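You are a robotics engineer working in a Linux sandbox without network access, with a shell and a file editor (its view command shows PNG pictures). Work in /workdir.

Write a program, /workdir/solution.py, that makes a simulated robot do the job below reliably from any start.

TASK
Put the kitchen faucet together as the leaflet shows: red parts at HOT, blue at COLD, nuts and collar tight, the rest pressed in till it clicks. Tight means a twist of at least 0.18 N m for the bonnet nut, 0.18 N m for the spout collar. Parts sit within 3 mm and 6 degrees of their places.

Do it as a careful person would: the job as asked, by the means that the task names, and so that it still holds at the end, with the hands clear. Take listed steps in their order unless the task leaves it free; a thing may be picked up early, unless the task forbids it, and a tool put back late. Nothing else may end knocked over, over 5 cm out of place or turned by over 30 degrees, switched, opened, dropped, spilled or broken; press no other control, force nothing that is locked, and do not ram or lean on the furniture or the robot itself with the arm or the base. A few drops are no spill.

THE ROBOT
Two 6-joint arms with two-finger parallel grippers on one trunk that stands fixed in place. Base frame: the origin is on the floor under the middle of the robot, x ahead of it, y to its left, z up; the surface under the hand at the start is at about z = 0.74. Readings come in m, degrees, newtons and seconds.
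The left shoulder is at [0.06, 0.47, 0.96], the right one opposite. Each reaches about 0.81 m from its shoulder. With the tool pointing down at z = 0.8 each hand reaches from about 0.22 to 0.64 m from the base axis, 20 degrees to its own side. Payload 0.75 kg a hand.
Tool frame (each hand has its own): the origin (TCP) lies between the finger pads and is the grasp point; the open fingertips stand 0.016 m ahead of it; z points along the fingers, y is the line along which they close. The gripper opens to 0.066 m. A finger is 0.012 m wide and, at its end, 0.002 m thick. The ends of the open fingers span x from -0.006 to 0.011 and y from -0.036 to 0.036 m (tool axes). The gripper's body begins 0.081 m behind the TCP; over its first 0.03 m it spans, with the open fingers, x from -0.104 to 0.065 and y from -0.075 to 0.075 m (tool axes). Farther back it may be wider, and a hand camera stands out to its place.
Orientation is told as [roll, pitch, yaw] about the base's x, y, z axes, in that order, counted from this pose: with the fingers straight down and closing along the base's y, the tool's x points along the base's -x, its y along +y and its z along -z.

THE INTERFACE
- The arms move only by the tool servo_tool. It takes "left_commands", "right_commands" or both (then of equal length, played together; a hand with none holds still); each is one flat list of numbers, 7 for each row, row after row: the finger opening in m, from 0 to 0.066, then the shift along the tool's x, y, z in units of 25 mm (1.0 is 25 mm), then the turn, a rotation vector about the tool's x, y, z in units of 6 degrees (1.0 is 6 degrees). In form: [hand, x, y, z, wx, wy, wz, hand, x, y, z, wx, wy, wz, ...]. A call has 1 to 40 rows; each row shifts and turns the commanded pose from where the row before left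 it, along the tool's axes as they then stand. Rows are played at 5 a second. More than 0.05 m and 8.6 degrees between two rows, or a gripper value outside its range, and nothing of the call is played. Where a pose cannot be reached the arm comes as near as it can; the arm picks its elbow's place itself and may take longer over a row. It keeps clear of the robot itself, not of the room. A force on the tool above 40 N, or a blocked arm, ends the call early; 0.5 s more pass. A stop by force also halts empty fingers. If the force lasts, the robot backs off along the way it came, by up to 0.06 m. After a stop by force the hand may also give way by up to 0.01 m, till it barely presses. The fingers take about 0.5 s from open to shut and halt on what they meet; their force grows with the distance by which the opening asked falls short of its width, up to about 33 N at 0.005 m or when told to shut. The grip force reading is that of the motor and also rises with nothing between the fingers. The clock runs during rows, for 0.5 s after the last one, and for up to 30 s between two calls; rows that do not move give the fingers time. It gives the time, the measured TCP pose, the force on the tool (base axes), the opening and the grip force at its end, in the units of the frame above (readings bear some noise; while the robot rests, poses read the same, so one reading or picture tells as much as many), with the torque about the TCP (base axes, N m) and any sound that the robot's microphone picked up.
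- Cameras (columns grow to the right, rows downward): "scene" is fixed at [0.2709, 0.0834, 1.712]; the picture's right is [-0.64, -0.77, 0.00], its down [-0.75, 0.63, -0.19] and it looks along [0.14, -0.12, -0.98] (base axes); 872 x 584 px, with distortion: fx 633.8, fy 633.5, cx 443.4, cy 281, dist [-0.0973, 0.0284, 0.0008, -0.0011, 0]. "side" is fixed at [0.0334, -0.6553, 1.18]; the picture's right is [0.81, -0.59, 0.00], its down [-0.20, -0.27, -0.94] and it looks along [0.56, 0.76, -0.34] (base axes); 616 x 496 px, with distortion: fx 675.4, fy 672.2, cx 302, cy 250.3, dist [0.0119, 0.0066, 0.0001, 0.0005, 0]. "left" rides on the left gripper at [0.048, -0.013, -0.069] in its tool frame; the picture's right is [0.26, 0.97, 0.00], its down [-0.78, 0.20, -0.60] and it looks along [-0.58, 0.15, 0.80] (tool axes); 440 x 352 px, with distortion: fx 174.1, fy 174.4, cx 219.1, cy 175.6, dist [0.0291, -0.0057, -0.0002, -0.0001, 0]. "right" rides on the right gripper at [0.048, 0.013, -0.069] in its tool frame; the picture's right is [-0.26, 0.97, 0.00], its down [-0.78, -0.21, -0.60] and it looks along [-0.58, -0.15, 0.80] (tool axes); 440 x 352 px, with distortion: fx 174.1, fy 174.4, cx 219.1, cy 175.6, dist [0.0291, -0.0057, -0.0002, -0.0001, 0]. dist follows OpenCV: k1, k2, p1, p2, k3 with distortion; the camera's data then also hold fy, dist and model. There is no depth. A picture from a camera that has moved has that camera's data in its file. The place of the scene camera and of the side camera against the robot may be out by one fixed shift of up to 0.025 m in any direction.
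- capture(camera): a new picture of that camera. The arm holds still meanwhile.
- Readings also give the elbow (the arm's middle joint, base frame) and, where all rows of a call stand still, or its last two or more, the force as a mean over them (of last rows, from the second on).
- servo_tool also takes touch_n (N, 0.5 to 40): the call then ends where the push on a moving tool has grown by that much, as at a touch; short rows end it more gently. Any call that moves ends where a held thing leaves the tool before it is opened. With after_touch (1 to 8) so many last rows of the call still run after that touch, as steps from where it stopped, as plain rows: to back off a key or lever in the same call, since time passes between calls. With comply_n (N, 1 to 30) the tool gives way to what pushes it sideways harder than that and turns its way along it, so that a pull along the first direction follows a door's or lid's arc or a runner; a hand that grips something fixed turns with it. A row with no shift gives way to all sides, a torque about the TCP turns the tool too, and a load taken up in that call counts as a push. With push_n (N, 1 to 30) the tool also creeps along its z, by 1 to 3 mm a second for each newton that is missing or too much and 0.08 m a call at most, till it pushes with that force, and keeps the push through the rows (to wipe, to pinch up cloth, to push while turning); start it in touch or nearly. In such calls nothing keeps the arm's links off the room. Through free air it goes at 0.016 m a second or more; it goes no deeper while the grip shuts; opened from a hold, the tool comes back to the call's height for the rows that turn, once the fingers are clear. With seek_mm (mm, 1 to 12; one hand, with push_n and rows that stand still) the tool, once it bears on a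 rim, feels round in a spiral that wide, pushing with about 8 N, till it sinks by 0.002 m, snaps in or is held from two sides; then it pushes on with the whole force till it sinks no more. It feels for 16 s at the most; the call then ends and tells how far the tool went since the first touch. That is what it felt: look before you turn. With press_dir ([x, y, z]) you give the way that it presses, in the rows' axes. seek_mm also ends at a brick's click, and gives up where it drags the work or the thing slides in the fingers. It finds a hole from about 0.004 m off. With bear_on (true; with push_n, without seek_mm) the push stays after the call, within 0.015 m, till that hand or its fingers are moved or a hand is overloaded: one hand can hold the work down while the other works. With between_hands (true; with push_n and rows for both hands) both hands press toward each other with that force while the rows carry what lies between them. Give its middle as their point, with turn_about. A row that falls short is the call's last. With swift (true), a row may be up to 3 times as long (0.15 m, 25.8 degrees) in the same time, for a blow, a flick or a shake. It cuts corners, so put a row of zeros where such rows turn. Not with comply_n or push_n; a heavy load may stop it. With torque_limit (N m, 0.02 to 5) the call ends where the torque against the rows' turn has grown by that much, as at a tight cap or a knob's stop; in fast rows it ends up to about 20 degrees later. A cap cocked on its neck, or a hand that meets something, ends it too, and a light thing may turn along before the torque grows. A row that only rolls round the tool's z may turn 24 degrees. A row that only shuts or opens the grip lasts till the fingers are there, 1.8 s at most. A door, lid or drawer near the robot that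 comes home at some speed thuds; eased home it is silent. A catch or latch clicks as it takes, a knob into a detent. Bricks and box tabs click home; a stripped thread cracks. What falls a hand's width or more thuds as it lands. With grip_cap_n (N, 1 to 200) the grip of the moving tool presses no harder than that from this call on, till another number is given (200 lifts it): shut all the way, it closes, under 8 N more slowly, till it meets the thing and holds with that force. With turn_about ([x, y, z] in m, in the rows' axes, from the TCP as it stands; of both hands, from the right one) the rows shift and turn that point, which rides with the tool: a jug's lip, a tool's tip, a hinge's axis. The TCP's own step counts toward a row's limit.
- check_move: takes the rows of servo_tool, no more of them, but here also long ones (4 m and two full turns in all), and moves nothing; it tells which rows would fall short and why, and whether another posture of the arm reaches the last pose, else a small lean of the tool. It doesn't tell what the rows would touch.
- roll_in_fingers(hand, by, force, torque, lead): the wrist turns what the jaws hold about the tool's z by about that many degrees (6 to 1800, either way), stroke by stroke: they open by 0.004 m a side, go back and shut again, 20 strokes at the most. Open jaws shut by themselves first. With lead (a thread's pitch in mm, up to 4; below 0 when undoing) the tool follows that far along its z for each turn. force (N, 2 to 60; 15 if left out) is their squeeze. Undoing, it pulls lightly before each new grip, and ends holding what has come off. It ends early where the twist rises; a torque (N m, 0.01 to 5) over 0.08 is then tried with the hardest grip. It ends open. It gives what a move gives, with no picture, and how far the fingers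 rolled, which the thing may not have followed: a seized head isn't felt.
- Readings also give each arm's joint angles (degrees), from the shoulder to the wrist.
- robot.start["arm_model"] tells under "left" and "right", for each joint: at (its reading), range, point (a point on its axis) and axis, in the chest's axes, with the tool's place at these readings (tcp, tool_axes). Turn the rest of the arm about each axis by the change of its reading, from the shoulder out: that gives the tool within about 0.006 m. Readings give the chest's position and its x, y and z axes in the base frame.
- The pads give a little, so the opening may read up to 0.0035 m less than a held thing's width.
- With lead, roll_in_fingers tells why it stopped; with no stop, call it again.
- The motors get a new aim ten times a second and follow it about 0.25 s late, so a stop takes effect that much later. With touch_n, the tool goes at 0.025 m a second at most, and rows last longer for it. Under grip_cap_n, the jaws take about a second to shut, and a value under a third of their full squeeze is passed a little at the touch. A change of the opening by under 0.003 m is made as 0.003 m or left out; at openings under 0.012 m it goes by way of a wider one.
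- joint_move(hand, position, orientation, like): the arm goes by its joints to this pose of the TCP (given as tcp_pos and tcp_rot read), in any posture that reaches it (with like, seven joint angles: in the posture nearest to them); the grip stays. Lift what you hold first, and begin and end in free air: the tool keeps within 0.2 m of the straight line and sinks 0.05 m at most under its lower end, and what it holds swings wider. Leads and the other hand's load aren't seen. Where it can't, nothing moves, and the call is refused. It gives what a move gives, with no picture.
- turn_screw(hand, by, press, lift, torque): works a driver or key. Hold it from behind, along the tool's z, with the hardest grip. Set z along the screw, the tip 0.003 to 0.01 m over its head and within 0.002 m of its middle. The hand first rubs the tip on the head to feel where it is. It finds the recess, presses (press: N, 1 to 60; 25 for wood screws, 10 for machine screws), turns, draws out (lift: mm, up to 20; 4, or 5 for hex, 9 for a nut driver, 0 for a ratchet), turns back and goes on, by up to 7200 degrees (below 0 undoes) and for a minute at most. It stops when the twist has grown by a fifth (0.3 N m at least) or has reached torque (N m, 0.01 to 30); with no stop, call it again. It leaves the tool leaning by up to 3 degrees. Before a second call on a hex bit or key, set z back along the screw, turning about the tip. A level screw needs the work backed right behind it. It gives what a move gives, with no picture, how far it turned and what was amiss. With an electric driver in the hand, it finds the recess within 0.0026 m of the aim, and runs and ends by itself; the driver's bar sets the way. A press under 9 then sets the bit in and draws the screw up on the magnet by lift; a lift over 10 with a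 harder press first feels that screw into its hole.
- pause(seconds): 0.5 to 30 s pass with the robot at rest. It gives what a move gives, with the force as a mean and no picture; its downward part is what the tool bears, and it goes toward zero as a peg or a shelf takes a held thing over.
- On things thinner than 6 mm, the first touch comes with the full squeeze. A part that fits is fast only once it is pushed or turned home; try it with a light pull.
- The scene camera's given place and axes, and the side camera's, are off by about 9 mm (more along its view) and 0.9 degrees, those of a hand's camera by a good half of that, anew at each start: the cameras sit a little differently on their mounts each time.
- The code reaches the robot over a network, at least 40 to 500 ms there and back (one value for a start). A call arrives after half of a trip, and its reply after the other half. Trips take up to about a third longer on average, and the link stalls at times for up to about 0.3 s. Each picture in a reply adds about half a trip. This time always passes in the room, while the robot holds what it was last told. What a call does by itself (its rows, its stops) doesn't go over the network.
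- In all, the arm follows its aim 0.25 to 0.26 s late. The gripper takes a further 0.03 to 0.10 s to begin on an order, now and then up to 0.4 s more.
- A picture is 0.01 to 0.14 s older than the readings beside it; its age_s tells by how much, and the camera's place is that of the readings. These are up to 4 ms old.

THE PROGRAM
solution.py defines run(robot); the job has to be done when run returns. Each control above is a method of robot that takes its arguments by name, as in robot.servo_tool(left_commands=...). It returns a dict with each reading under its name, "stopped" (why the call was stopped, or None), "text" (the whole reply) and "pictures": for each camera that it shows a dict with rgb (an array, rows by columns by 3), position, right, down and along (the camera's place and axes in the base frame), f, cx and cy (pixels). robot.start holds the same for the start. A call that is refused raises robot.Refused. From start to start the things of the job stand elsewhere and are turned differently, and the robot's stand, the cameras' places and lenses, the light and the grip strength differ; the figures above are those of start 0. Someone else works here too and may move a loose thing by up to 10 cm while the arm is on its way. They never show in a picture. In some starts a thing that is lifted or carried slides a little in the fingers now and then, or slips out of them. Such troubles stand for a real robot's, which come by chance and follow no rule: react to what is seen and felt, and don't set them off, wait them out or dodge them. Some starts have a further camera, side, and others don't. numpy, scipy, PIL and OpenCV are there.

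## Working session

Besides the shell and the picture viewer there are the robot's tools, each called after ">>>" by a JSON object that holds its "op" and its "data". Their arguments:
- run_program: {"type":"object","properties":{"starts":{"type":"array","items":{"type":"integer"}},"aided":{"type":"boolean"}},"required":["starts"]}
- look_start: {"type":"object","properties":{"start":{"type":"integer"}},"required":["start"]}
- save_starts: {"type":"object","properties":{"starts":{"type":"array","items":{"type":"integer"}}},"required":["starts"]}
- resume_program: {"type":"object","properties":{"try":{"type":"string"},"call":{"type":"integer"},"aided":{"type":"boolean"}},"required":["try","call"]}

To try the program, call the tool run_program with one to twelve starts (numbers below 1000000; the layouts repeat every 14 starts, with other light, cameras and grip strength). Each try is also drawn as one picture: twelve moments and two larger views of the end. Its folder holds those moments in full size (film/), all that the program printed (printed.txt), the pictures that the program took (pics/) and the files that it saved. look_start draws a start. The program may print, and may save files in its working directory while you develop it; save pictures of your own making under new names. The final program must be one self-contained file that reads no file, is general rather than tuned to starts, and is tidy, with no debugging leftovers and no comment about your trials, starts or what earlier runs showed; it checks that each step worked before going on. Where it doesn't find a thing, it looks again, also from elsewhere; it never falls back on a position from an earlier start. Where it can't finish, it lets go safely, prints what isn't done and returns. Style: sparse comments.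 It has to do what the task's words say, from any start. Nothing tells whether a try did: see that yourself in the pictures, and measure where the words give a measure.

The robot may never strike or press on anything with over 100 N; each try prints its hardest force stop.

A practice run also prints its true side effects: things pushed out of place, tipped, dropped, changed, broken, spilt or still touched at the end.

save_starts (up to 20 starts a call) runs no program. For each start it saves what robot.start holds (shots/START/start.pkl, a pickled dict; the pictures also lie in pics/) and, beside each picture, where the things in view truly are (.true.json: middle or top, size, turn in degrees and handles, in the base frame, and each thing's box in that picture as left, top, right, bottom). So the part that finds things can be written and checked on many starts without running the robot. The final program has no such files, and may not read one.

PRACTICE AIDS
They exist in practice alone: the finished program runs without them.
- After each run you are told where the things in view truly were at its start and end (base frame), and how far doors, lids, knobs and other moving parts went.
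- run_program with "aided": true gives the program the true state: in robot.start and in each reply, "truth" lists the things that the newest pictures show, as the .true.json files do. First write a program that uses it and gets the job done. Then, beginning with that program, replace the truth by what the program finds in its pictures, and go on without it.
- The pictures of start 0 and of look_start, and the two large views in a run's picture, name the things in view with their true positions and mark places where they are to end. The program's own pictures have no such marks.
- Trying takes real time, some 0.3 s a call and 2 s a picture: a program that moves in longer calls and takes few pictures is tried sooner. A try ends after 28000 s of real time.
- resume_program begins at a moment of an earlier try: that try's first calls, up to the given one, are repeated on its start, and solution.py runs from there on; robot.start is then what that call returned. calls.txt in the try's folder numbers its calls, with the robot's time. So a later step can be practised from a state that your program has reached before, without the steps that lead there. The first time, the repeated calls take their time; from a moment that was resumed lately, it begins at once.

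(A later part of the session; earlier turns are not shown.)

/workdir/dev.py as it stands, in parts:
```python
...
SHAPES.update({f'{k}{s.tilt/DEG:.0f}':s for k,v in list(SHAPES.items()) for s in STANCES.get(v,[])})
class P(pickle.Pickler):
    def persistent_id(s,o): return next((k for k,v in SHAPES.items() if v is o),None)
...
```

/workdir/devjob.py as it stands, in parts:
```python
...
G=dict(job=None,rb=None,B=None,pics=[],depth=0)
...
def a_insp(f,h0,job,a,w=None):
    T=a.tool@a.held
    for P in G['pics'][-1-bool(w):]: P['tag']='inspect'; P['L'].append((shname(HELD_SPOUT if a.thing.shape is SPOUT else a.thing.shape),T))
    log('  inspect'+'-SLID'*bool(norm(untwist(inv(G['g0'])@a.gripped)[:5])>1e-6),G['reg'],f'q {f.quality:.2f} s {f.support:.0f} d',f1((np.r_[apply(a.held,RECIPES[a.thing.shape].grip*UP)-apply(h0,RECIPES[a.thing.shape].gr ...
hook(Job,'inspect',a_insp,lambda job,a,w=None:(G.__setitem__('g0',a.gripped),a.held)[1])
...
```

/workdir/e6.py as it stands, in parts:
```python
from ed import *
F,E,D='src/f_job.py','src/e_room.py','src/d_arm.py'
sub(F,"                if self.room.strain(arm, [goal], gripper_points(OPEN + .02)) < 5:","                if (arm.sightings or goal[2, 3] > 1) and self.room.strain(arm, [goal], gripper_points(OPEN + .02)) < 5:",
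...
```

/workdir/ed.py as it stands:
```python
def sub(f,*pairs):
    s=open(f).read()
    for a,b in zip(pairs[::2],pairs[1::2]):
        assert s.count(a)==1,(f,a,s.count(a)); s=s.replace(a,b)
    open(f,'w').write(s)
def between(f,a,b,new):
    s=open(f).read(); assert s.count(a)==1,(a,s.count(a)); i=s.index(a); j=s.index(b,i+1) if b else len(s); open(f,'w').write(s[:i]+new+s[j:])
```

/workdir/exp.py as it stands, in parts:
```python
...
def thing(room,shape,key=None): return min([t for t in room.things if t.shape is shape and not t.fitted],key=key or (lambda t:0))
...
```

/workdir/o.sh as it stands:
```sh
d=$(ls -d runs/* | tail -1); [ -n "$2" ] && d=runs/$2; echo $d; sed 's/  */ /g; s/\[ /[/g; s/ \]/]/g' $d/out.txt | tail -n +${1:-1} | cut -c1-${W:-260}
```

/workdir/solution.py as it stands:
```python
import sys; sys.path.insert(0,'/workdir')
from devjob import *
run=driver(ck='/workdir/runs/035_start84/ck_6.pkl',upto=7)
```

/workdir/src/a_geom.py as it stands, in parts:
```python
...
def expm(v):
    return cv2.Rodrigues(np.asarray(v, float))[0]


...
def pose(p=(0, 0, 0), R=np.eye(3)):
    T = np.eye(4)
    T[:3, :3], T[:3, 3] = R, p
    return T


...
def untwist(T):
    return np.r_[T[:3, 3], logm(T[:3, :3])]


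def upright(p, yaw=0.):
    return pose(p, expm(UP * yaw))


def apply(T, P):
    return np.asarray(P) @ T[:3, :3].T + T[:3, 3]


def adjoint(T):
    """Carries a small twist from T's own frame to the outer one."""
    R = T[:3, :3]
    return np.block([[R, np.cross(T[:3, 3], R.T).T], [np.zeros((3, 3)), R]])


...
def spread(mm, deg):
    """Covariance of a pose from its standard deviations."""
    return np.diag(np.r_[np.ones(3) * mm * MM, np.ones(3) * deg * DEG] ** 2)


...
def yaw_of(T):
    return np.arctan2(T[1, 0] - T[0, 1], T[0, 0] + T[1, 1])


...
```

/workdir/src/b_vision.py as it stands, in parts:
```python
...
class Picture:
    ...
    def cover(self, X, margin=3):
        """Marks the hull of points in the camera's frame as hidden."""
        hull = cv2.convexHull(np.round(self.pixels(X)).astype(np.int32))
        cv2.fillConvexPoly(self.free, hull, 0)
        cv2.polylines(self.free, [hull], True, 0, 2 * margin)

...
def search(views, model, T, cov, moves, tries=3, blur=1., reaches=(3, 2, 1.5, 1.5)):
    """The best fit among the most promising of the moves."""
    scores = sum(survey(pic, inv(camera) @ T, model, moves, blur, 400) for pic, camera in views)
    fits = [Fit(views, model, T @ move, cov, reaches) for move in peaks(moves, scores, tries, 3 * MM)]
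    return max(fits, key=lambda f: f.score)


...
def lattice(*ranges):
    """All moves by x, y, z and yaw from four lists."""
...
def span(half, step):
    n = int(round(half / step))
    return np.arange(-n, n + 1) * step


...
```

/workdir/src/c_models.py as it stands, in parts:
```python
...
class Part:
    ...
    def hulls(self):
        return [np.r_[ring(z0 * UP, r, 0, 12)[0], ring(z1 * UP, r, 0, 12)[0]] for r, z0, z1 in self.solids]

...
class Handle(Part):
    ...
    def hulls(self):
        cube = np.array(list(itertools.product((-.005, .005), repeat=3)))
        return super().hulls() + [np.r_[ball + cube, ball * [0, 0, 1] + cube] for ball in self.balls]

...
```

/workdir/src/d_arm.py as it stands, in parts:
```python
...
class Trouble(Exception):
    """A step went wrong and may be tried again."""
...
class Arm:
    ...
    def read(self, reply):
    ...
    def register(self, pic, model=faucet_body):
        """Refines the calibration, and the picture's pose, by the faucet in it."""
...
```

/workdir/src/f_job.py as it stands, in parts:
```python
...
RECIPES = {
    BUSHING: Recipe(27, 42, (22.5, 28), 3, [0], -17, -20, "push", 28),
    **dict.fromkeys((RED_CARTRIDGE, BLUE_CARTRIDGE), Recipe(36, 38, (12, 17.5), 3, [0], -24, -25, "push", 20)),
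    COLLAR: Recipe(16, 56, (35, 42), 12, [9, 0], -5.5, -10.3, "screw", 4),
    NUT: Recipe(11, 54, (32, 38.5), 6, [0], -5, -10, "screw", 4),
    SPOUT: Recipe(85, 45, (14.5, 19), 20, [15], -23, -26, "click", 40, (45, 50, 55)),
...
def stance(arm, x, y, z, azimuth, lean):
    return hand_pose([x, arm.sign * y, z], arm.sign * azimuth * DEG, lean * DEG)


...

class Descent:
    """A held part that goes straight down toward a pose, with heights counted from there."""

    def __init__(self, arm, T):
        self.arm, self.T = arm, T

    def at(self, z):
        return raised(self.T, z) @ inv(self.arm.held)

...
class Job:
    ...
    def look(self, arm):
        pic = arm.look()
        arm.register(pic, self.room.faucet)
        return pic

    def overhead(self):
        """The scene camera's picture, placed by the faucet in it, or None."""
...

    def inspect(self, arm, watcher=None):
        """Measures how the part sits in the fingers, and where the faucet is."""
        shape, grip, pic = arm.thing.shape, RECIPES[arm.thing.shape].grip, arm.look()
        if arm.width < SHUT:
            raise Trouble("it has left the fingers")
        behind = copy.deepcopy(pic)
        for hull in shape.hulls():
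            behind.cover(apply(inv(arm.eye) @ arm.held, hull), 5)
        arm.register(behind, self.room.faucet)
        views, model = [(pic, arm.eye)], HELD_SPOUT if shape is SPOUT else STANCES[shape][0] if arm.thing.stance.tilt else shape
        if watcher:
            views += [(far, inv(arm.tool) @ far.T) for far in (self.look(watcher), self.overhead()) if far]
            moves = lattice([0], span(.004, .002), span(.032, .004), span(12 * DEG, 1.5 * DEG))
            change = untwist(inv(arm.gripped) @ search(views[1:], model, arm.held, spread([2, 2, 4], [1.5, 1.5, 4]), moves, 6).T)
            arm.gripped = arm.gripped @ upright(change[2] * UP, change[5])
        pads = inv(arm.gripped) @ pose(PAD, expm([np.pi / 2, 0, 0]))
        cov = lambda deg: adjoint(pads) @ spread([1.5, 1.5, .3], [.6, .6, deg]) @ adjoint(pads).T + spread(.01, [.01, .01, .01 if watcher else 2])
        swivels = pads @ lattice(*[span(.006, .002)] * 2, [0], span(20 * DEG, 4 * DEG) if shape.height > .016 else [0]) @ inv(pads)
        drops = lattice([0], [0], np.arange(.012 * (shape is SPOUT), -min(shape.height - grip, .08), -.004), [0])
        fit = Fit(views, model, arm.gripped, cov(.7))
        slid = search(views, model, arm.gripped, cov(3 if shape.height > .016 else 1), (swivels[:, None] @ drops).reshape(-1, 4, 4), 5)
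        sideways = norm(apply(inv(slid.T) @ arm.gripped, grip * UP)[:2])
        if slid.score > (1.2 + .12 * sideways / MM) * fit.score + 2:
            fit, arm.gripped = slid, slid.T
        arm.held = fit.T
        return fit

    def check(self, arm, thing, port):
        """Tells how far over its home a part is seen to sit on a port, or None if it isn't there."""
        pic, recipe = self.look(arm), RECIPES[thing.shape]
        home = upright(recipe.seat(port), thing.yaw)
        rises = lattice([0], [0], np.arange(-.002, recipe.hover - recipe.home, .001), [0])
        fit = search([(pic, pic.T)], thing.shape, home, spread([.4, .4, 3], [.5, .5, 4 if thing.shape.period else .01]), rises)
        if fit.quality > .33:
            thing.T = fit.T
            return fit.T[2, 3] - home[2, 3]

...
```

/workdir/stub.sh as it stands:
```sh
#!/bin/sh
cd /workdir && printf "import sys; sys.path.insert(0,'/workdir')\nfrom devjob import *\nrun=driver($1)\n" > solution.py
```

```bash
cd /workdir && python - <<'E'
from ed import *
between('src/f_job.py','    def inspect(self','    def check(self','''    def inspect(self, arm, watcher=None):
        """Measures how the part sits in the fingers, and where the faucet is. The spout's turn takes views from afar."""
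        shape, pic = arm.thing.shape, arm.look()
        if arm.width < SHUT:
            raise Trouble("it has left the fingers")
        behind = copy.deepcopy(pic)
        for hull in shape.hulls():
            behind.cover(apply(inv(arm.eye) @ arm.held, hull), 5)
        arm.register(behind, self.room.faucet)
        bare = shape is SPOUT and not (watcher and (arm.tool @ arm.held)[2, 3] < PORT_TOP)
        views, model = [(pic, arm.eye)], BARE_SPOUT if bare else STANCES[shape][0] if arm.thing.stance.tilt else shape
        if watcher:
            views += [(far, inv(arm.tool) @ far.T) for far in (self.look(watcher), self.overhead()) if far]
            moves = lattice([0], span(.004, .002), [0], span(12 * DEG, 1.5 * DEG))
            turned = search(views[1:], model, arm.held, spread([2, 2, 1], [1.5, 1.5, 4]), moves, 4)
            arm.gripped = arm.gripped @ upright(0, yaw_of(inv(arm.gripped) @ turned.T))
        fit = refit(arm, views, model)
        if bare:
            slip = pose(SPOUT.slip(pic, inv(arm.eye) @ arm.held) * UP)
            arm.held, arm.gripped = arm.held @ slip, arm.gripped @ slip
        return fit

''')
sub('src/f_job.py','''class Descent:''','''def refit(arm, views, model):
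    """Fits the held part anew. Only clear evidence counts for its having swivelled or sunk between the pads."""
    shape, grip = arm.thing.shape, RECIPES[arm.thing.shape].grip
    pads, long = inv(arm.gripped) @ pose(PAD, expm([np.pi / 2, 0, 0])), shape.height > .016
    spin = spread(.01, [.01, .01, .01 if len(views) > 1 else 2])
    cov = lambda deg: adjoint(pads) @ spread([1.5, 1.5, .3], [.6, .6, deg]) @ adjoint(pads).T + spin
    swivels = pads @ lattice(*[span(.006, .002)] * 2, [0], span(20 * DEG * long, 4 * DEG)) @ inv(pads)
    drops = lattice([0], [0], [0] if shape is SPOUT else np.arange(0, grip - shape.height, -.004), [0])
    fit = Fit(views, model, arm.gripped, cov(.7))
    slid = search(views, model, arm.gripped, cov(3 if long else 1), (swivels[:, None] @ drops).reshape(-1, 4, 4), 5)
    sideways = norm(apply(inv(slid.T) @ arm.gripped, grip * UP)[:2])
    if slid.score > (1.2 + .12 * sideways / MM) * fit.score + 2:
        fit, arm.gripped = slid, slid.T
    arm.held = fit.T
    return fit


class Descent:''')
E
sed -i 's/HELD_SPOUT/BARE_SPOUT/g' src/*.py devjob.py t7[5-8].py t68.py; python - <<'E'
s=open('/workdir/dev.py').read()
s=s.replace("class P(pickle.Pickler)","SHAPES['HELD_SPOUT']=BARE_SPOUT\nclass P(pickle.Pickler)")
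open('/workdir/dev.py','w').write(s)
s=open('/workdir/devjob.py').read()
s=s.replace("'-SLID'*bool(norm(untwist(inv(G['g0'])@a.gripped)[:5])>1e-6)","'-SLID'*bool(norm((inv(G['g0'])@a.gripped)[:2,2:])>1e-6)")
open('/workdir/devjob.py','w').write(s)
E
python -c "from devjob import *"; ./stub.sh "ck='/workdir/runs/035_start78/ck_6.pkl',upto=7"
```

```text
(no output)
```

>>> {"op": "resume_program", "data": {"try": "035_start78", "call": 631, "aided": true}}

```text
start 78: the program ran to its end; ended at 1261 s after 126 calls; force stops 0; side effects: none; picture: runs/038_start78/film.png
truly, at the start (base frame, m): red valve cartridge middle [0.415, 0.28, 0.772], turned -89.0 degrees; blue valve cartridge middle [0.47, 0.281, 0.772], turned -89.0 degrees; spout bushing middle [0.345, -0.274, 0.778], turned -92.0 degrees; bonnet nut middle [0.349, 0.188, 0.749], turned -97.0 degrees; bonnet nut middle [0.29, 0.046, 0.749], turned -72.0 degrees; cross handle middle [0.416, 0.013, 0.756], turned -73.0 degrees; cross handle middle [0.307, -0.061, 0.756], turned -65.0 degrees; red index button middle [0.52, 0.282, 0.76], turned -89.0 degrees; blue index button middle [0.565, 0.283, 0.76], turned -89.0 degrees; spout collar middle [0.395, 0.119, 0.752], turned -66.0 degrees; gooseneck spout middle [0.441, -0.243, 0.852], turned -92.0 degrees; cartridge board middle [0.487, 0.281, 0.749], turned -89.0 degrees; spout board middle [0.422, -0.26, 0.762], turned -92.0 degrees
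truly, at the end (base frame, m): red valve cartridge middle [0.51, 0.101, 0.838], turned -103.0 degrees; blue valve cartridge middle [0.51, -0.102, 0.838], turned -163.0 degrees; spout bushing middle [0.51, 0.0, 0.829], turned -155.0 degrees; bonnet nut middle [0.51, 0.102, 0.834], turned -115.0 degrees; bonnet nut middle [0.51, -0.102, 0.834], turned -90.0 degrees; cross handle middle [0.346, 0.049, 0.756], turned -90.0 degrees; cross handle middle [0.307, -0.061, 0.756], turned -65.0 degrees; red index button middle [0.517, 0.283, 0.76], turned -89.0 degrees; blue index button middle [0.291, 0.125, 0.748], turned -58.0 degrees; spout collar middle [0.51, 0.0, 0.837], turned -102.0 degrees; gooseneck spout middle [0.455, 0.0, 0.918], turned -90.0 degrees; spout board middle [0.421, -0.262, 0.762], turned -93.0 degrees; cartridge board middle [0.484, 0.282, 0.749], turned -89.0 degrees
done 7
```

```bash
cd /workdir; W=200 sh o.sh 1 | grep -v "way \|TRUTH" | cut -d' ' -f1,3- | awk '$1>=670' | grep -v FINAL | head -70
```

```text
runs/038_start78
670 inspect reg[-0.0 0.1 -0.0] q 0.91 s 18 d [0.1 -0.2 -0.0 0.0 -0.0 0.0] w 17.6 foot[52.4 182.7 -43.4] tilt[0.3 -0.1] | true-est [-0.3 -0.3 -0.6] yaw 2 tilt 0
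670 set_down [-220.0 125.3 740.0] tilt 0
672 inspect reg[-0.1 -0.2 0.0] q 0.96 s 20 d [-0.1 0.0 0.0 -0.0 0.0 -0.0] w 17.6 foot[-219.6 25.0 -65.4] tilt[0.2 -0.1] | true-est [0.9 0.2 -1.6] yaw 32 tilt 0
679 set down
679 pick right spout [-12.9 -243.2 741.7] az 89 lean 45 strain 3.5
682 locate reg[-0.0 0.0 0.1] q 0.60 s 80 alt [] d [2.1 -0.1 1.8] | true-est [-0.3 -0.6 0.3] yaw -4 tilt 1
685 locate reg- q 0.62 s 62 alt [] d [0.3 -1.1 -2.1] | true-est [-0.6 0.5 0.3] yaw -4 tilt 1
689 locate reg[-0.1 -0.1 0.0] q 0.59 s 50 alt [] d [-0.0 -0.7 -0.2] | true-est [-0.5 1.2 0.4] yaw -4 tilt 1
691 grip r F[-1.4 0.2 1.5] Mz -0.08 w 17.0 32.9 
695 inspect-SLID reg[0.1 0.1 -0.0] q 0.64 s 62 d [6.7 0.3 6.6 0.4 6.7 0.2] w 17.3 foot[-13.1 -154.7 -42.7] tilt[-0.7 7.3] yaw -2.0 | true-est [1.1 15.3 -3.3] yaw 2 tilt 8
700 inspect reg[0.1 0.1 -0.1] q 0.56 s 300 d [0.6 -0.3 2.5 -2.7 -0.1 -2.1] w 17.0 foot[-1.6 0.3 24.3] tilt[0.4 0.9] yaw 3.7 | true-est [3.4 1.6 -0.3] yaw 4 tilt 1
708 inspect reg[-0.3 0.2 0.0] q 0.61 s 329 d [-0.3 0.0 -0.3 0.0 0.4 -0.1] w 17.0 foot[-2.6 -2.0 17.4] tilt[0.0 0.7] yaw 0.5 | true-est [2.5 0.9 -0.4] yaw 1 tilt 1
716 inspect reg[-0.2 0.1 0.0] q 0.58 s 315 d [0.1 -0.1 0.2 0.0 -0.4 0.0] w 17.0 foot[-0.8 0.3 19.6] tilt[0.2 -0.2] yaw -0.2 | true-est [2.7 -0.4 0.4] yaw 0 tilt 1
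717 push 0 r F[-3.5 -1.7 1.2] Mz 0.05 w 17.0 foot[0.4 -0.2 12.3] tilt[-0.2 -0.1] yaw -0.3 
718 push 3 r F[-10.6 -6.7 -1.8] Mz 0.04 w 17.3 foot[-0.7 -1.7 9.1] tilt[-0.1 0.5] yaw 0.2 
719 push 0 r F[-0.1 -0.7 2.3] Mz 0.05 w 17.3 foot[0.4 -1.8 -23.1] tilt[-0.3 0.4] yaw 0.3 
722 inspect reg[-0.1 0.0 0.1] q 0.58 s 262 d [0.5 0.0 0.6 0.4 -0.5 -0.1] w 17.3 foot[1.0 -1.1 -24.1] tilt[-0.6 -0.0] yaw -0.0 | true-est [0.9 0.1 0.1] yaw 0 tilt 1
729 inspect reg[-0.1 0.0 0.0] q 0.62 s 284 d [0.5 0.1 0.4 0.0 -0.1 -0.0] w 17.3 foot[0.8 -1.1 -23.5] tilt[-0.4 -0.0] yaw -0.4 | true-est [1.1 0.1 1.5] yaw 0 tilt 1
736 inspect reg[-0.0 0.0 -0.0] q 0.64 s 291 d [0.1 0.1 -0.2 -0.1 0.5 0.1] w 17.3 foot[0.8 -0.8 -23.4] tilt[-0.3 0.4] yaw -0.5 | true-est [1.0 0.8 2.4] yaw 0 tilt 0
743 inspect reg[-0.0 -0.0 -0.0] q 0.60 s 272 d [0.2 -0.0 0.0 -0.1 0.2 -0.1] w 17.3 foot[0.8 -0.8 -24.0] tilt[-0.3 0.6] yaw -0.5 | true-est [1.1 1.8 2.0] yaw 0 tilt 0
744 push 4 r F[1.8 1.5 3.6] Mz -0.02 w 17.3 foot[0.1 -2.0 -26.9] tilt[-0.4 0.5] yaw 0.3 
745 push 8 r F[6.3 3.1 10.3] Mz 0.04 w 17.3 foot[0.1 -1.7 -27.1] tilt[-0.2 0.1] yaw 0.2 
746 push 12 r F[5.4 2.2 12.5] Mz 0.07 w 17.3 foot[-0.2 -1.8 -27.1] tilt[-0.1 0.1] yaw 0.2 
747 push 16 r F[-2.0 -1.2 14.5] Mz -0.07 w 17.3 foot[-0.4 -1.8 -26.9] tilt[-0.0 0.0] yaw 0.1 
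748 push 20 r F[-3.1 -2.8 17.8] Mz -0.32 w 17.3 foot[-0.3 -1.3 -27.7] tilt[0.0 0.1] yaw 0.2 snap
749 push 0 r F[10.1 5.7 1.5] Mz 0.07 w 17.3 foot[-0.2 -0.3 -28.1] tilt[0.1 -0.0] yaw 0.1 
752 CHECK spout reg[0.1 -0.2 -0.2] rise -1.0 q 0.65 yaw 0.7 | true-est [1.9 -0.0 0.0] yaw 0 tilt 0
757 END done 7 cpu 39
```

```bash
cd /workdir && cp -r src old/src_038 && ./stub.sh "" && cat solution.py
```

```text
import sys; sys.path.insert(0,'/workdir')
from devjob import *
run=driver()
```

>>> {"op": "run_program", "data": {"starts": [79,83,87,88,89,90,91,92,93,94,95,96], "aided": true}}

```text
start 79: the program ran to its end; ended at 1700 s after 1000 calls; force stops 0; side effects: none; picture: runs/039_start79/film.png
truly, at the start (base frame, m): red valve cartridge middle [0.416, 0.257, 0.772], turned -92.0 degrees; blue valve cartridge middle [0.47, 0.255, 0.772], turned -92.0 degrees; spout bushing middle [0.4, -0.236, 0.778], turned -85.0 degrees; bonnet nut middle [0.427, 0.128, 0.749], turned -73.0 degrees; bonnet nut middle [0.337, 0.136, 0.749], turned -77.0 degrees; cross handle middle [0.342, -0.071, 0.756], turned -118.0 degrees; cross handle middle [0.3, -0.219, 0.756], turned -69.0 degrees; red index button middle [0.52, 0.252, 0.76], turned -92.0 degrees; blue index button middle [0.565, 0.251, 0.76], turned -92.0 degrees; spout collar middle [0.405, 0.016, 0.752], turned -69.0 degrees; gooseneck spout middle [0.491, -0.194, 0.852], turned -85.0 degrees; spout board middle [0.474, -0.213, 0.762], turned -85.0 degrees; cartridge board middle [0.488, 0.254, 0.749], turned -92.0 degrees; faucet leaflet middle [0.715, 0.017, 0.873], turned -89.0 degrees
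truly, at the end (base frame, m): red valve cartridge middle [0.51, 0.102, 0.838], turned -105.0 degrees; blue valve cartridge middle [0.51, -0.102, 0.838], turned 166.0 degrees; spout bushing middle [0.51, 0.0, 0.829], turned -29.0 degrees; bonnet nut middle [0.51, -0.102, 0.834], turned 140.0 degrees; bonnet nut middle [0.51, 0.102, 0.834], turned -70.0 degrees; cross handle middle [0.51, 0.102, 0.866], turned -90.0 degrees; cross handle middle [0.51, -0.102, 0.866], turned -91.0 degrees; red index button middle [0.51, 0.102, 0.885], turned -120.0 degrees; blue index button middle [0.51, -0.102, 0.885], turned -90.0 degrees; spout collar middle [0.51, 0.0, 0.837], turned -68.0 degrees; gooseneck spout middle [0.455, 0.0, 0.918], turned -90.0 degrees; spout board middle [0.467, -0.22, 0.762], turned -84.0 degrees; cartridge board middle [0.485, 0.255, 0.749], turned -93.0 degrees
done 11

start 83: the program ran to its end; ended at 2200 s after 1029 calls; force stops 0; side effects: none; picture: runs/039_start83/film.png
truly, at the start (base frame, m): red valve cartridge middle [0.351, 0.281, 0.772], turned -91.0 degrees; blue valve cartridge middle [0.406, 0.28, 0.772], turned -91.0 degrees; spout bushing middle [0.453, -0.275, 0.778], turned -79.0 degrees; bonnet nut middle [0.394, 0.17, 0.749], turned -111.0 degrees; bonnet nut middle [0.417, 0.021, 0.749], turned -85.0 degrees; cross handle middle [0.396, -0.088, 0.756], turned -85.0 degrees; cross handle middle [0.371, -0.169, 0.756], turned -102.0 degrees; red index button middle [0.456, 0.279, 0.76], turned -91.0 degrees; blue index button middle [0.501, 0.278, 0.76], turned -91.0 degrees; spout collar middle [0.332, 0.036, 0.752], turned -81.0 degrees; gooseneck spout middle [0.54, -0.224, 0.852],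 turned -79.0 degrees; cartridge board middle [0.424, 0.28, 0.749], turned -91.0 degrees; spout board middle [0.525, -0.246, 0.762], turned -79.0 degrees
truly, at the end (base frame, m): red valve cartridge middle [0.51, 0.102, 0.838], turned -105.0 degrees; blue valve cartridge middle [0.51, -0.102, 0.838], turned -138.0 degrees; spout bushing middle [0.51, 0.0, 0.829], turned -27.0 degrees; bonnet nut middle [0.51, 0.102, 0.834], turned -130.0 degrees; bonnet nut middle [0.51, -0.102, 0.834], turned -59.0 degrees; cross handle middle [0.51, 0.102, 0.866], turned 177.0 degrees; cross handle middle [0.51, -0.102, 0.866], turned -91.0 degrees; red index button middle [0.51, 0.102, 0.885], turned -105.0 degrees; blue index button middle [0.347, -0.107, 0.748], turned 148.0 degrees; spout collar middle [0.51, 0.0, 0.837], turned -115.0 degrees; gooseneck spout middle [0.455, 0.0, 0.918], turned -90.0 degrees; cartridge board middle [0.423, 0.279, 0.749], turned -91.0 degrees; spout board middle [0.518, -0.248, 0.762], turned -81.0 degrees
GAVE UP dev: enough surveys
done 10

start 87: the program ran to its end; ended at 1736 s after 887 calls; force stops 0; side effects: none; picture: runs/039_start87/film.png
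truly, at the start (base frame, m): red valve cartridge middle [0.41, 0.22, 0.772], turned -72.0 degrees; blue valve cartridge middle [0.462, 0.237, 0.772], turned -72.0 degrees; spout bushing middle [0.404, -0.241, 0.778], turned -82.0 degrees; bonnet nut middle [0.325, 0.196, 0.749], turned -73.0 degrees; bonnet nut middle [0.409, 0.023, 0.749], turned -86.0 degrees; cross handle middle [0.304, -0.079, 0.756], turned -53.0 degrees; cross handle middle [0.314, -0.226, 0.756], turned -61.0 degrees; red index button middle [0.509, 0.252, 0.76], turned -72.0 degrees; blue index button middle [0.552, 0.267, 0.76], turned -72.0 degrees; spout collar middle [0.419, 0.088, 0.752], turned -67.0 degrees; gooseneck spout middle [0.493, -0.194, 0.852], turned -82.0 degrees; spout board middle [0.477, -0.215, 0.762], turned -82.0 degrees; cartridge board middle [0.478, 0.242, 0.749], turned -72.0 degrees
truly, at the end (base frame, m): red valve cartridge middle [0.51, 0.102, 0.838], turned -90.0 degrees; blue valve cartridge middle [0.51, -0.102, 0.838], turned -179.0 degrees; spout bushing middle [0.51, 0.0, 0.829], turned -127.0 degrees; bonnet nut middle [0.51, 0.102, 0.834], turned -69.0 degrees; bonnet nut middle [0.51, -0.102, 0.834], turned -131.0 degrees; cross handle middle [0.51, 0.102, 0.866], turned 0.0 degrees; cross handle middle [0.51, -0.102, 0.866], turned -86.0 degrees; red index button middle [0.51, 0.102, 0.885], turned -90.0 degrees; blue index button middle [0.51, -0.102, 0.885], turned -104.0 degrees; spout collar middle [0.51, 0.0, 0.837], turned -108.0 degrees; gooseneck spout middle [0.455, 0.0, 0.918], turned -90.0 degrees; spout board middle [0.475, -0.217, 0.762], turned -84.0 degrees; cartridge board middle [0.478, 0.243, 0.749], turned -72.0 degrees
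done 11

start 88: the program ran to its end; ended at 1568 s after 943 calls; force stops 1, the hardest at 40 N; side effects: none; picture: runs/039_start88/film.png
truly, at the start (base frame, m): red valve cartridge middle [0.427, 0.263, 0.772], turned -92.0 degrees; blue valve cartridge middle [0.482, 0.261, 0.772], turned -92.0 degrees; spout bushing middle [0.4, -0.285, 0.778], turned -77.0 degrees; bonnet nut middle [0.355, 0.243, 0.749], turned -87.0 degrees; bonnet nut middle [0.275, 0.027, 0.749], turned -88.0 degrees; cross handle middle [0.384, -0.053, 0.756], turned -113.0 degrees; cross handle middle [0.319, -0.234, 0.756], turned -56.0 degrees; red index button middle [0.531, 0.259, 0.76], turned -92.0 degrees; blue index button middle [0.576, 0.257, 0.76], turned -92.0 degrees; spout collar middle [0.421, 0.155, 0.752], turned -89.0 degrees; gooseneck spout middle [0.485, -0.231, 0.852], turned -77.0 degrees; cartridge board middle [0.499, 0.26, 0.749], turned -92.0 degrees; spout board middle [0.471, -0.253, 0.762], turned -77.0 degrees
truly, at the end (base frame, m): red valve cartridge middle [0.51, 0.102, 0.838], turned -105.0 degrees; blue valve cartridge middle [0.51, -0.102, 0.838], turned -166.0 degrees; spout bushing middle [0.51, 0.0, 0.829], turned -122.0 degrees; bonnet nut middle [0.51, 0.102, 0.834], turned -130.0 degrees; bonnet nut middle [0.51, -0.102, 0.834], turned -114.0 degrees; cross handle middle [0.51, 0.102, 0.866], turned -179.0 degrees; cross handle middle [0.51, -0.102, 0.866], turned -89.0 degrees; red index button middle [0.51, 0.102, 0.885], turned -120.0 degrees; blue index button middle [0.51, -0.102, 0.885], turned -140.0 degrees; spout collar middle [0.51, 0.0, 0.837], turned -121.0 degrees; gooseneck spout middle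 [0.455, 0.0, 0.918], turned -90.0 degrees; spout board middle [0.47, -0.253, 0.762], turned -77.0 degrees; cartridge board middle [0.497, 0.261, 0.749], turned -93.0 degrees
done 11

start 89: the program ran to its end; ended at 1609 s after 940 calls; force stops 0; side effects: none; picture: runs/039_start89/film.png
truly, at the start (base frame, m): red valve cartridge middle [0.399, 0.23, 0.772], turned -84.0 degrees; blue valve cartridge middle [0.453, 0.236, 0.772], turned -84.0 degrees; spout bushing middle [0.397, -0.251, 0.778], turned -88.0 degrees; bonnet nut middle [0.309, 0.246, 0.749], turned -77.0 degrees; bonnet nut middle [0.314, 0.146, 0.749], turned -72.0 degrees; cross handle middle [0.413, 0.045, 0.756], turned -101.0 degrees; cross handle middle [0.358, -0.063, 0.756], turned -107.0 degrees; red index button middle [0.503, 0.241, 0.76], turned -84.0 degrees; blue index button middle [0.548, 0.246, 0.76], turned -84.0 degrees; spout collar middle [0.331, 0.059, 0.752], turned -89.0 degrees; gooseneck spout middle [0.49, -0.213, 0.852], turned -88.0 degrees; spout board middle [0.473, -0.231, 0.762], turned -88.0 degrees; cartridge board middle [0.471, 0.238, 0.749], turned -84.0 degrees
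truly, at the end (base frame, m): red valve cartridge middle [0.51, 0.101, 0.838], turned -90.0 degrees; blue valve cartridge middle [0.51, -0.102, 0.838], turned -165.0 degrees; spout bushing middle [0.51, 0.0, 0.829], turned -30.0 degrees; bonnet nut middle [0.51, 0.101, 0.834], turned -70.0 degrees; bonnet nut middle [0.51, -0.102, 0.834], turned -146.0 degrees; cross handle middle [0.51, 0.101, 0.866], turned 0.0 degrees; cross handle middle [0.51, -0.102, 0.866], turned 178.0 degrees; red index button middle [0.51, 0.101, 0.885], turned -105.0 degrees; blue index button middle [0.51, -0.102, 0.885], turned -120.0 degrees; spout collar middle [0.51, 0.0, 0.837], turned -114.0 degrees; gooseneck spout middle [0.455, -0.001, 0.918], turned -89.0 degrees; spout board middle [0.472, -0.233, 0.762], turned -88.0 degrees; cartridge board middle [0.468, 0.238, 0.749], turned -84.0 degrees
done 11

start 90: the program ran to its end; ended at 1695 s after 905 calls; force stops 0; side effects: none; picture: runs/039_start90/film.png
truly, at the start (base frame, m): red valve cartridge middle [0.424, 0.25, 0.772], turned -96.0 degrees; blue valve cartridge middle [0.479, 0.244, 0.772], turned -96.0 degrees; spout bushing middle [0.451, -0.301, 0.778], turned -69.0 degrees; bonnet nut middle [0.43, 0.135, 0.749], turned -101.0 degrees; bonnet nut middle [0.29, 0.086, 0.749], turned -59.0 degrees; cross handle middle [0.371, -0.064, 0.756], turned -94.0 degrees; cross handle middle [0.338, -0.18, 0.756], turned -34.0 degrees; red index button middle [0.529, 0.238, 0.76], turned -96.0 degrees; blue index button middle [0.574, 0.234, 0.76], turned -96.0 degrees; spout collar middle [0.41, 0.062, 0.752], turned -65.0 degrees; gooseneck spout middle [0.528, -0.236, 0.852],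 turned -69.0 degrees; spout board middle [0.517, -0.259, 0.762], turned -69.0 degrees; cartridge board middle [0.496, 0.242, 0.749], turned -96.0 degrees
truly, at the end (base frame, m): red valve cartridge middle [0.51, 0.101, 0.838], turned -108.0 degrees; blue valve cartridge middle [0.51, -0.101, 0.838], turned -149.0 degrees; spout bushing middle [0.51, 0.0, 0.829], turned -136.0 degrees; bonnet nut middle [0.51, 0.102, 0.834], turned -156.0 degrees; bonnet nut middle [0.51, -0.102, 0.834], turned -115.0 degrees; cross handle middle [0.51, 0.102, 0.866], turned 89.0 degrees; cross handle middle [0.51, -0.102, 0.866], turned -2.0 degrees; red index button middle [0.51, 0.102, 0.885], turned -120.0 degrees; blue index button middle [0.51, -0.102, 0.885], turned -135.0 degrees; spout collar middle [0.51, 0.0, 0.837], turned -51.0 degrees; gooseneck spout middle [0.455, 0.0, 0.918], turned -90.0 degrees; spout board middle [0.512, -0.262, 0.762], turned -70.0 degrees; cartridge board middle [0.494, 0.241, 0.749], turned -97.0 degrees
done 11

start 91: the program ran to its end; ended at 1380 s after 846 calls; force stops 0; side effects: none; picture: runs/039_start91/film.png
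truly, at the start (base frame, m): red valve cartridge middle [0.416, 0.275, 0.772], turned -102.0 degrees; blue valve cartridge middle [0.47, 0.264, 0.772], turned -102.0 degrees; spout bushing middle [0.399, -0.24, 0.778], turned -97.0 degrees; bonnet nut middle [0.396, 0.153, 0.749], turned -125.0 degrees; bonnet nut middle [0.39, 0.073, 0.749], turned -67.0 degrees; cross handle middle [0.378, -0.045, 0.756], turned -78.0 degrees; cross handle middle [0.307, -0.147, 0.756], turned -65.0 degrees; red index button middle [0.519, 0.254, 0.76], turned -102.0 degrees; blue index button middle [0.563, 0.244, 0.76], turned -102.0 degrees; spout collar middle [0.297, -0.029, 0.752], turned -119.0 degrees; gooseneck spout middle [0.497, -0.218, 0.852], turned -97.0 degrees; cartridge board middle [0.487, 0.26, 0.749], turned -102.0 degrees; spout board middle [0.477, -0.234, 0.762], turned -97.0 degrees
truly, at the end (base frame, m): red valve cartridge middle [0.51, 0.101, 0.838], turned -104.0 degrees; blue valve cartridge middle [0.51, -0.102, 0.838], turned -150.0 degrees; spout bushing middle [0.51, 0.0, 0.829], turned -120.0 degrees; bonnet nut middle [0.51, 0.101, 0.834], turned -111.0 degrees; bonnet nut middle [0.51, -0.102, 0.834], turned -129.0 degrees; cross handle middle [0.51, 0.101, 0.866], turned -93.0 degrees; cross handle middle [0.51, -0.102, 0.866], turned -88.0 degrees; red index button middle [0.51, 0.101, 0.885], turned -105.0 degrees; blue index button middle [0.51, -0.102, 0.885], turned -150.0 degrees; spout collar middle [0.51, 0.0, 0.837], turned -113.0 degrees; gooseneck spout middle [0.455, 0.0, 0.918], turned -90.0 degrees; spout board middle [0.474, -0.234, 0.762], turned -98.0 degrees; cartridge board middle [0.486, 0.261, 0.749], turned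 -102.0 degrees
done 11

start 92: the program ran to its end; ended at 1669 s after 907 calls; force stops 2, the hardest at 44 N; side effects: none; picture: runs/039_start92/film.png
truly, at the start (base frame, m): red valve cartridge middle [0.415, 0.28, 0.772], turned -89.0 degrees; blue valve cartridge middle [0.47, 0.281, 0.772], turned -89.0 degrees; spout bushing middle [0.345, -0.274, 0.778], turned -92.0 degrees; bonnet nut middle [0.349, 0.188, 0.749], turned -97.0 degrees; bonnet nut middle [0.29, 0.046, 0.749], turned -72.0 degrees; cross handle middle [0.416, 0.013, 0.756], turned -73.0 degrees; cross handle middle [0.307, -0.061, 0.756], turned -65.0 degrees; red index button middle [0.52, 0.282, 0.76], turned -89.0 degrees; blue index button middle [0.565, 0.283, 0.76], turned -89.0 degrees; spout collar middle [0.395, 0.119, 0.752], turned -66.0 degrees; gooseneck spout middle [0.441, -0.243, 0.852], turned -92.0 degrees; spout board middle [0.422, -0.26, 0.762], turned -92.0 degrees; cartridge board middle [0.487, 0.281, 0.749], turned -89.0 degrees
truly, at the end (base frame, m): red valve cartridge middle [0.51, 0.101, 0.838], turned -105.0 degrees; blue valve cartridge middle [0.51, -0.102, 0.838], turned -117.0 degrees; spout bushing middle [0.51, 0.0, 0.829], turned -150.0 degrees; bonnet nut middle [0.51, 0.102, 0.834], turned -101.0 degrees; bonnet nut middle [0.51, -0.102, 0.834], turned -96.0 degrees; cross handle middle [0.51, 0.102, 0.866], turned -179.0 degrees; cross handle middle [0.51, -0.102, 0.866], turned -90.0 degrees; red index button middle [0.51, 0.102, 0.885], turned -134.0 degrees; blue index button middle [0.51, -0.102, 0.885], turned -121.0 degrees; spout collar middle [0.51, 0.0, 0.837], turned -91.0 degrees; gooseneck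 spout middle [0.455, 0.0, 0.918], turned -90.0 degrees; spout board middle [0.422, -0.262, 0.762], turned -93.0 degrees; cartridge board middle [0.487, 0.281, 0.749], turned -88.0 degrees
done 11

start 93: the program ran to its end; ended at 2027 s after 1041 calls; force stops 0; side effects: none; picture: runs/039_start93/film.png
truly, at the start (base frame, m): red valve cartridge middle [0.416, 0.257, 0.772], turned -92.0 degrees; blue valve cartridge middle [0.471, 0.255, 0.772], turned -92.0 degrees; spout bushing middle [0.4, -0.236, 0.778], turned -85.0 degrees; bonnet nut middle [0.427, 0.128, 0.749], turned -73.0 degrees; bonnet nut middle [0.337, 0.136, 0.749], turned -77.0 degrees; cross handle middle [0.342, -0.071, 0.756], turned -118.0 degrees; cross handle middle [0.3, -0.219, 0.756], turned -69.0 degrees; red index button middle [0.52, 0.252, 0.76], turned -92.0 degrees; blue index button middle [0.565, 0.25, 0.76], turned -92.0 degrees; spout collar middle [0.405, 0.016, 0.752], turned -69.0 degrees; gooseneck spout middle [0.491, -0.194, 0.852], turned -85.0 degrees; cartridge board middle [0.488, 0.254, 0.749], turned -92.0 degrees; spout board middle [0.474, -0.213, 0.762], turned -85.0 degrees; faucet leaflet middle [0.715, 0.016, 0.873], turned -89.0 degrees
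truly, at the end (base frame, m): red valve cartridge middle [0.51, 0.102, 0.838], turned -106.0 degrees; blue valve cartridge middle [0.51, -0.102, 0.838], turned 159.0 degrees; spout bushing middle [0.51, 0.0, 0.829], turned -48.0 degrees; bonnet nut middle [0.51, -0.102, 0.834], turned 156.0 degrees; bonnet nut middle [0.51, 0.101, 0.834], turned -90.0 degrees; cross handle middle [0.429, -0.06, 0.76], turned -154.0 degrees; cross handle middle [0.347, -0.084, 0.76], turned -112.0 degrees; red index button middle [0.519, 0.253, 0.76], turned -93.0 degrees; blue index button middle [0.316, -0.008, 0.748], turned -105.0 degrees; spout collar middle [0.51, 0.0, 0.837], turned -116.0 degrees; gooseneck spout middle [0.455, 0.0, 0.918], turned -90.0 degrees; spout board middle [0.471, -0.216, 0.762], turned -86.0 degrees; cartridge board middle [0.486, 0.254, 0.749], turned -93.0 degrees
GAVE UP dev: enough surveys
done 7

start 94: the program ran to its end; ended at 1564 s after 921 calls; force stops 0; side effects: none; picture: runs/039_start94/film.png
truly, at the start (base frame, m): red valve cartridge middle [0.432, 0.237, 0.772], turned -83.0 degrees; blue valve cartridge middle [0.486, 0.244, 0.772], turned -83.0 degrees; spout bushing middle [0.453, -0.255, 0.778], turned -88.0 degrees; bonnet nut middle [0.326, 0.236, 0.749], turned -86.0 degrees; bonnet nut middle [0.32, 0.078, 0.749], turned -104.0 degrees; cross handle middle [0.392, -0.086, 0.756], turned -108.0 degrees; cross handle middle [0.316, -0.23, 0.756], turned -106.0 degrees; red index button middle [0.536, 0.25, 0.76], turned -83.0 degrees; blue index button middle [0.58, 0.256, 0.76], turned -83.0 degrees; spout collar middle [0.418, 0.099, 0.752], turned -91.0 degrees; gooseneck spout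 middle [0.546, -0.217, 0.852], turned -88.0 degrees; cartridge board middle [0.504, 0.246, 0.749], turned -83.0 degrees; spout board middle [0.528, -0.236, 0.762], turned -88.0 degrees
truly, at the end (base frame, m): red valve cartridge middle [0.51, 0.102, 0.838], turned -93.0 degrees; blue valve cartridge middle [0.51, -0.102, 0.838], turned -136.0 degrees; spout bushing middle [0.51, 0.0, 0.829], turned -29.0 degrees; bonnet nut middle [0.51, 0.101, 0.834], turned -84.0 degrees; bonnet nut middle [0.51, -0.102, 0.834], turned -158.0 degrees; cross handle middle [0.51, 0.101, 0.866], turned -1.0 degrees; cross handle middle [0.51, -0.102, 0.866], turned -91.0 degrees; red index button middle [0.51, 0.101, 0.885], turned -105.0 degrees; blue index button middle [0.51, -0.102, 0.885], turned -157.0 degrees; spout collar middle [0.51, 0.0, 0.837], turned -111.0 degrees; gooseneck spout middle [0.455, 0.0, 0.918], turned -90.0 degrees; cartridge board middle [0.5, 0.247, 0.749], turned -83.0 degrees; spout board middle [0.527, -0.237, 0.762], turned -88.0 degrees
done 11

start 95: the program ran to its end; ended at 1858 s after 907 calls; force stops 0; side effects: none; picture: runs/039_start95/film.png
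truly, at the start (base frame, m): red valve cartridge middle [0.4, 0.24, 0.772], turned -93.0 degrees; blue valve cartridge middle [0.455, 0.238, 0.772], turned -93.0 degrees; spout bushing middle [0.353, -0.278, 0.778], turned -88.0 degrees; bonnet nut middle [0.414, 0.086, 0.749], turned -97.0 degrees; bonnet nut middle [0.307, 0.006, 0.749], turned -70.0 degrees; cross handle middle [0.407, -0.078, 0.756], turned -75.0 degrees; cross handle middle [0.316, -0.15, 0.756], turned -89.0 degrees; red index button middle [0.505, 0.235, 0.76], turned -93.0 degrees; blue index button middle [0.55, 0.233, 0.76], turned -93.0 degrees; spout collar middle [0.41, 0.02, 0.752], turned -56.0 degrees; gooseneck spout middle [0.446, -0.241, 0.852], turned -88.0 degrees; cartridge board middle [0.473, 0.237, 0.749], turned -93.0 degrees; spout board middle [0.428, -0.259, 0.762], turned -88.0 degrees; faucet leaflet middle [0.719, 0.031, 0.873], turned -94.0 degrees
truly, at the end (base frame, m): red valve cartridge middle [0.51, 0.102, 0.838], turned -103.0 degrees; blue valve cartridge middle [0.51, -0.102, 0.838], turned -135.0 degrees; spout bushing middle [0.51, 0.0, 0.829], turned -150.0 degrees; bonnet nut middle [0.51, 0.102, 0.834], turned -147.0 degrees; bonnet nut middle [0.51, -0.102, 0.834], turned -85.0 degrees; cross handle middle [0.51, 0.102, 0.866], turned 89.0 degrees; cross handle middle [0.51, -0.102, 0.866], turned -91.0 degrees; red index button middle [0.51, 0.102, 0.885], turned -120.0 degrees; blue index button middle [0.51, -0.102, 0.885], turned -151.0 degrees; spout collar middle [0.51, 0.0, 0.837], turned -93.0 degrees; gooseneck spout middle [0.455, -0.001, 0.918], turned -89.0 degrees; spout board middle [0.425, -0.259, 0.762], turned -90.0 degrees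; cartridge board middle [0.47, 0.24, 0.749], turned -93.0 degrees
done 11

start 96: the program ran to its end; ended at 1531 s after 975 calls; force stops 1, the hardest at 40 N; side effects: none; picture: runs/039_start96/film.png
truly, at the start (base frame, m): red valve cartridge middle [0.406, 0.237, 0.772], turned -94.0 degrees; blue valve cartridge middle [0.461, 0.233, 0.772], turned -94.0 degrees; spout bushing middle [0.438, -0.242, 0.778], turned -85.0 degrees; bonnet nut middle [0.408, 0.13, 0.749], turned -92.0 degrees; bonnet nut middle [0.308, 0.009, 0.749], turned -58.0 degrees; cross handle middle [0.332, -0.084, 0.756], turned -102.0 degrees; cross handle middle [0.358, -0.189, 0.756], turned -73.0 degrees; red index button middle [0.511, 0.23, 0.76], turned -94.0 degrees; blue index button middle [0.556, 0.226, 0.76], turned -94.0 degrees; spout collar middle [0.409, -0.024, 0.752], turned -101.0 degrees; gooseneck spout middle [0.529, -0.2, 0.852], turned -85.0 degrees; cartridge board middle [0.478, 0.232, 0.749], turned -94.0 degrees; spout board middle [0.512, -0.219, 0.762], turned -85.0 degrees; faucet leaflet middle [0.727, 0.092, 0.873], turned -85.0 degrees
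truly, at the end (base frame, m): red valve cartridge middle [0.51, 0.101, 0.838], turned -115.0 degrees; blue valve cartridge middle [0.51, -0.101, 0.838], turned -180.0 degrees; spout bushing middle [0.51, 0.0, 0.829], turned -29.0 degrees; bonnet nut middle [0.51, 0.102, 0.834], turned -116.0 degrees; bonnet nut middle [0.51, -0.102, 0.834], turned -114.0 degrees; cross handle middle [0.51, 0.102, 0.866], turned -91.0 degrees; cross handle middle [0.51, -0.102, 0.866], turned -91.0 degrees; red index button middle [0.51, 0.102, 0.885], turned -105.0 degrees; blue index button middle [0.51, -0.102, 0.885], turned -134.0 degrees; spout collar middle [0.51, 0.0, 0.837], turned -118.0 degrees; gooseneck spout middle [0.455, 0.0, 0.918], turned -90.0 degrees; cartridge board middle [0.476, 0.232, 0.749], turned -94.0 degrees; spout board middle [0.506, -0.221, 0.762], turned -84.0 degrees
done 11
```

```bash
cd /workdir; for s in 79 83 87 88 89 90 91 92 93 94 95 96; do echo "== $s"; W=170 sh o.sh 1 039_start$s | grep -E "TROUBLE|STOP|GAVE|TAMP|Traceback" | cut -d' ' -f1,3-; done
```

```text
== 79
731 TROUBLE spout: the spout isn't in its place
== 83
626 TROUBLE spout: the spout isn't in its place
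849 TROUBLE blue button: the blue button isn't in its place
877 TROUBLE blue button: the blue button isn't in its place
930 TROUBLE blue button: the blue button isn't in its place
973 TROUBLE blue button: the blue button isn't in its place
1003 TROUBLE blue button: the blue button isn't in its place
1025 GAVE UP dev: enough surveys
== 87
== 88
149 TROUBLE blue cartridge: the blue cartridge isn't in its place
830 STOP stopped in row 3 (left hand): the force on the tool passed its limit at 40 N (the readings are from after the snap
== 89
476 TROUBLE bonnet nut: the bonnet nut isn't in its place
== 90
474 STOP stopped in row 5 (right hand): the held thing left the tool; the commanded pose is now the measured one 
475 TROUBLE bonnet nut: stopped in row 5 (right hand): the held thing left the tool; the commanded pose is now the measured one
725 TROUBLE cross handle: the cross handle isn't in its place
== 91
== 92
319 STOP stopped in row 4 (left hand): the force on the tool passed its limit at 44 N (the readings are from after the 
320 TROUBLE spout collar: stopped in row 4 (left hand): the force on the tool passed its limit at 44 N (the readings are from after the stop); the commanded pose is 
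797 STOP stopped in row 3 (left hand): the force on the tool passed its limit at 40 N (the readings are from after the snap
== 93
704 STOP stopped in row 5 (left hand): the held thing left the tool; the commanded pose is now the measured one 
705 TROUBLE spout: stopped in row 5 (left hand): the held thing left the tool; the commanded pose is now the measured one
916 TROUBLE cross handle: the cross handle isn't in its place
947 TROUBLE cross handle: the cross handle isn't in its place
971 TROUBLE cross handle: the cross handle is out of reach
997 TROUBLE cross handle: the cross handle is out of reach
1015 TROUBLE cross handle: no cross handle in sight
1037 GAVE UP dev: enough surveys
== 94
790 TROUBLE cross handle: the cross handle isn't in its place
== 95
166 TROUBLE spout collar: the spout collar isn't in its place
== 96
875 STOP stopped in row 2 (right hand): the force on the tool passed its limit at 40 N (the readings are from after the 
```

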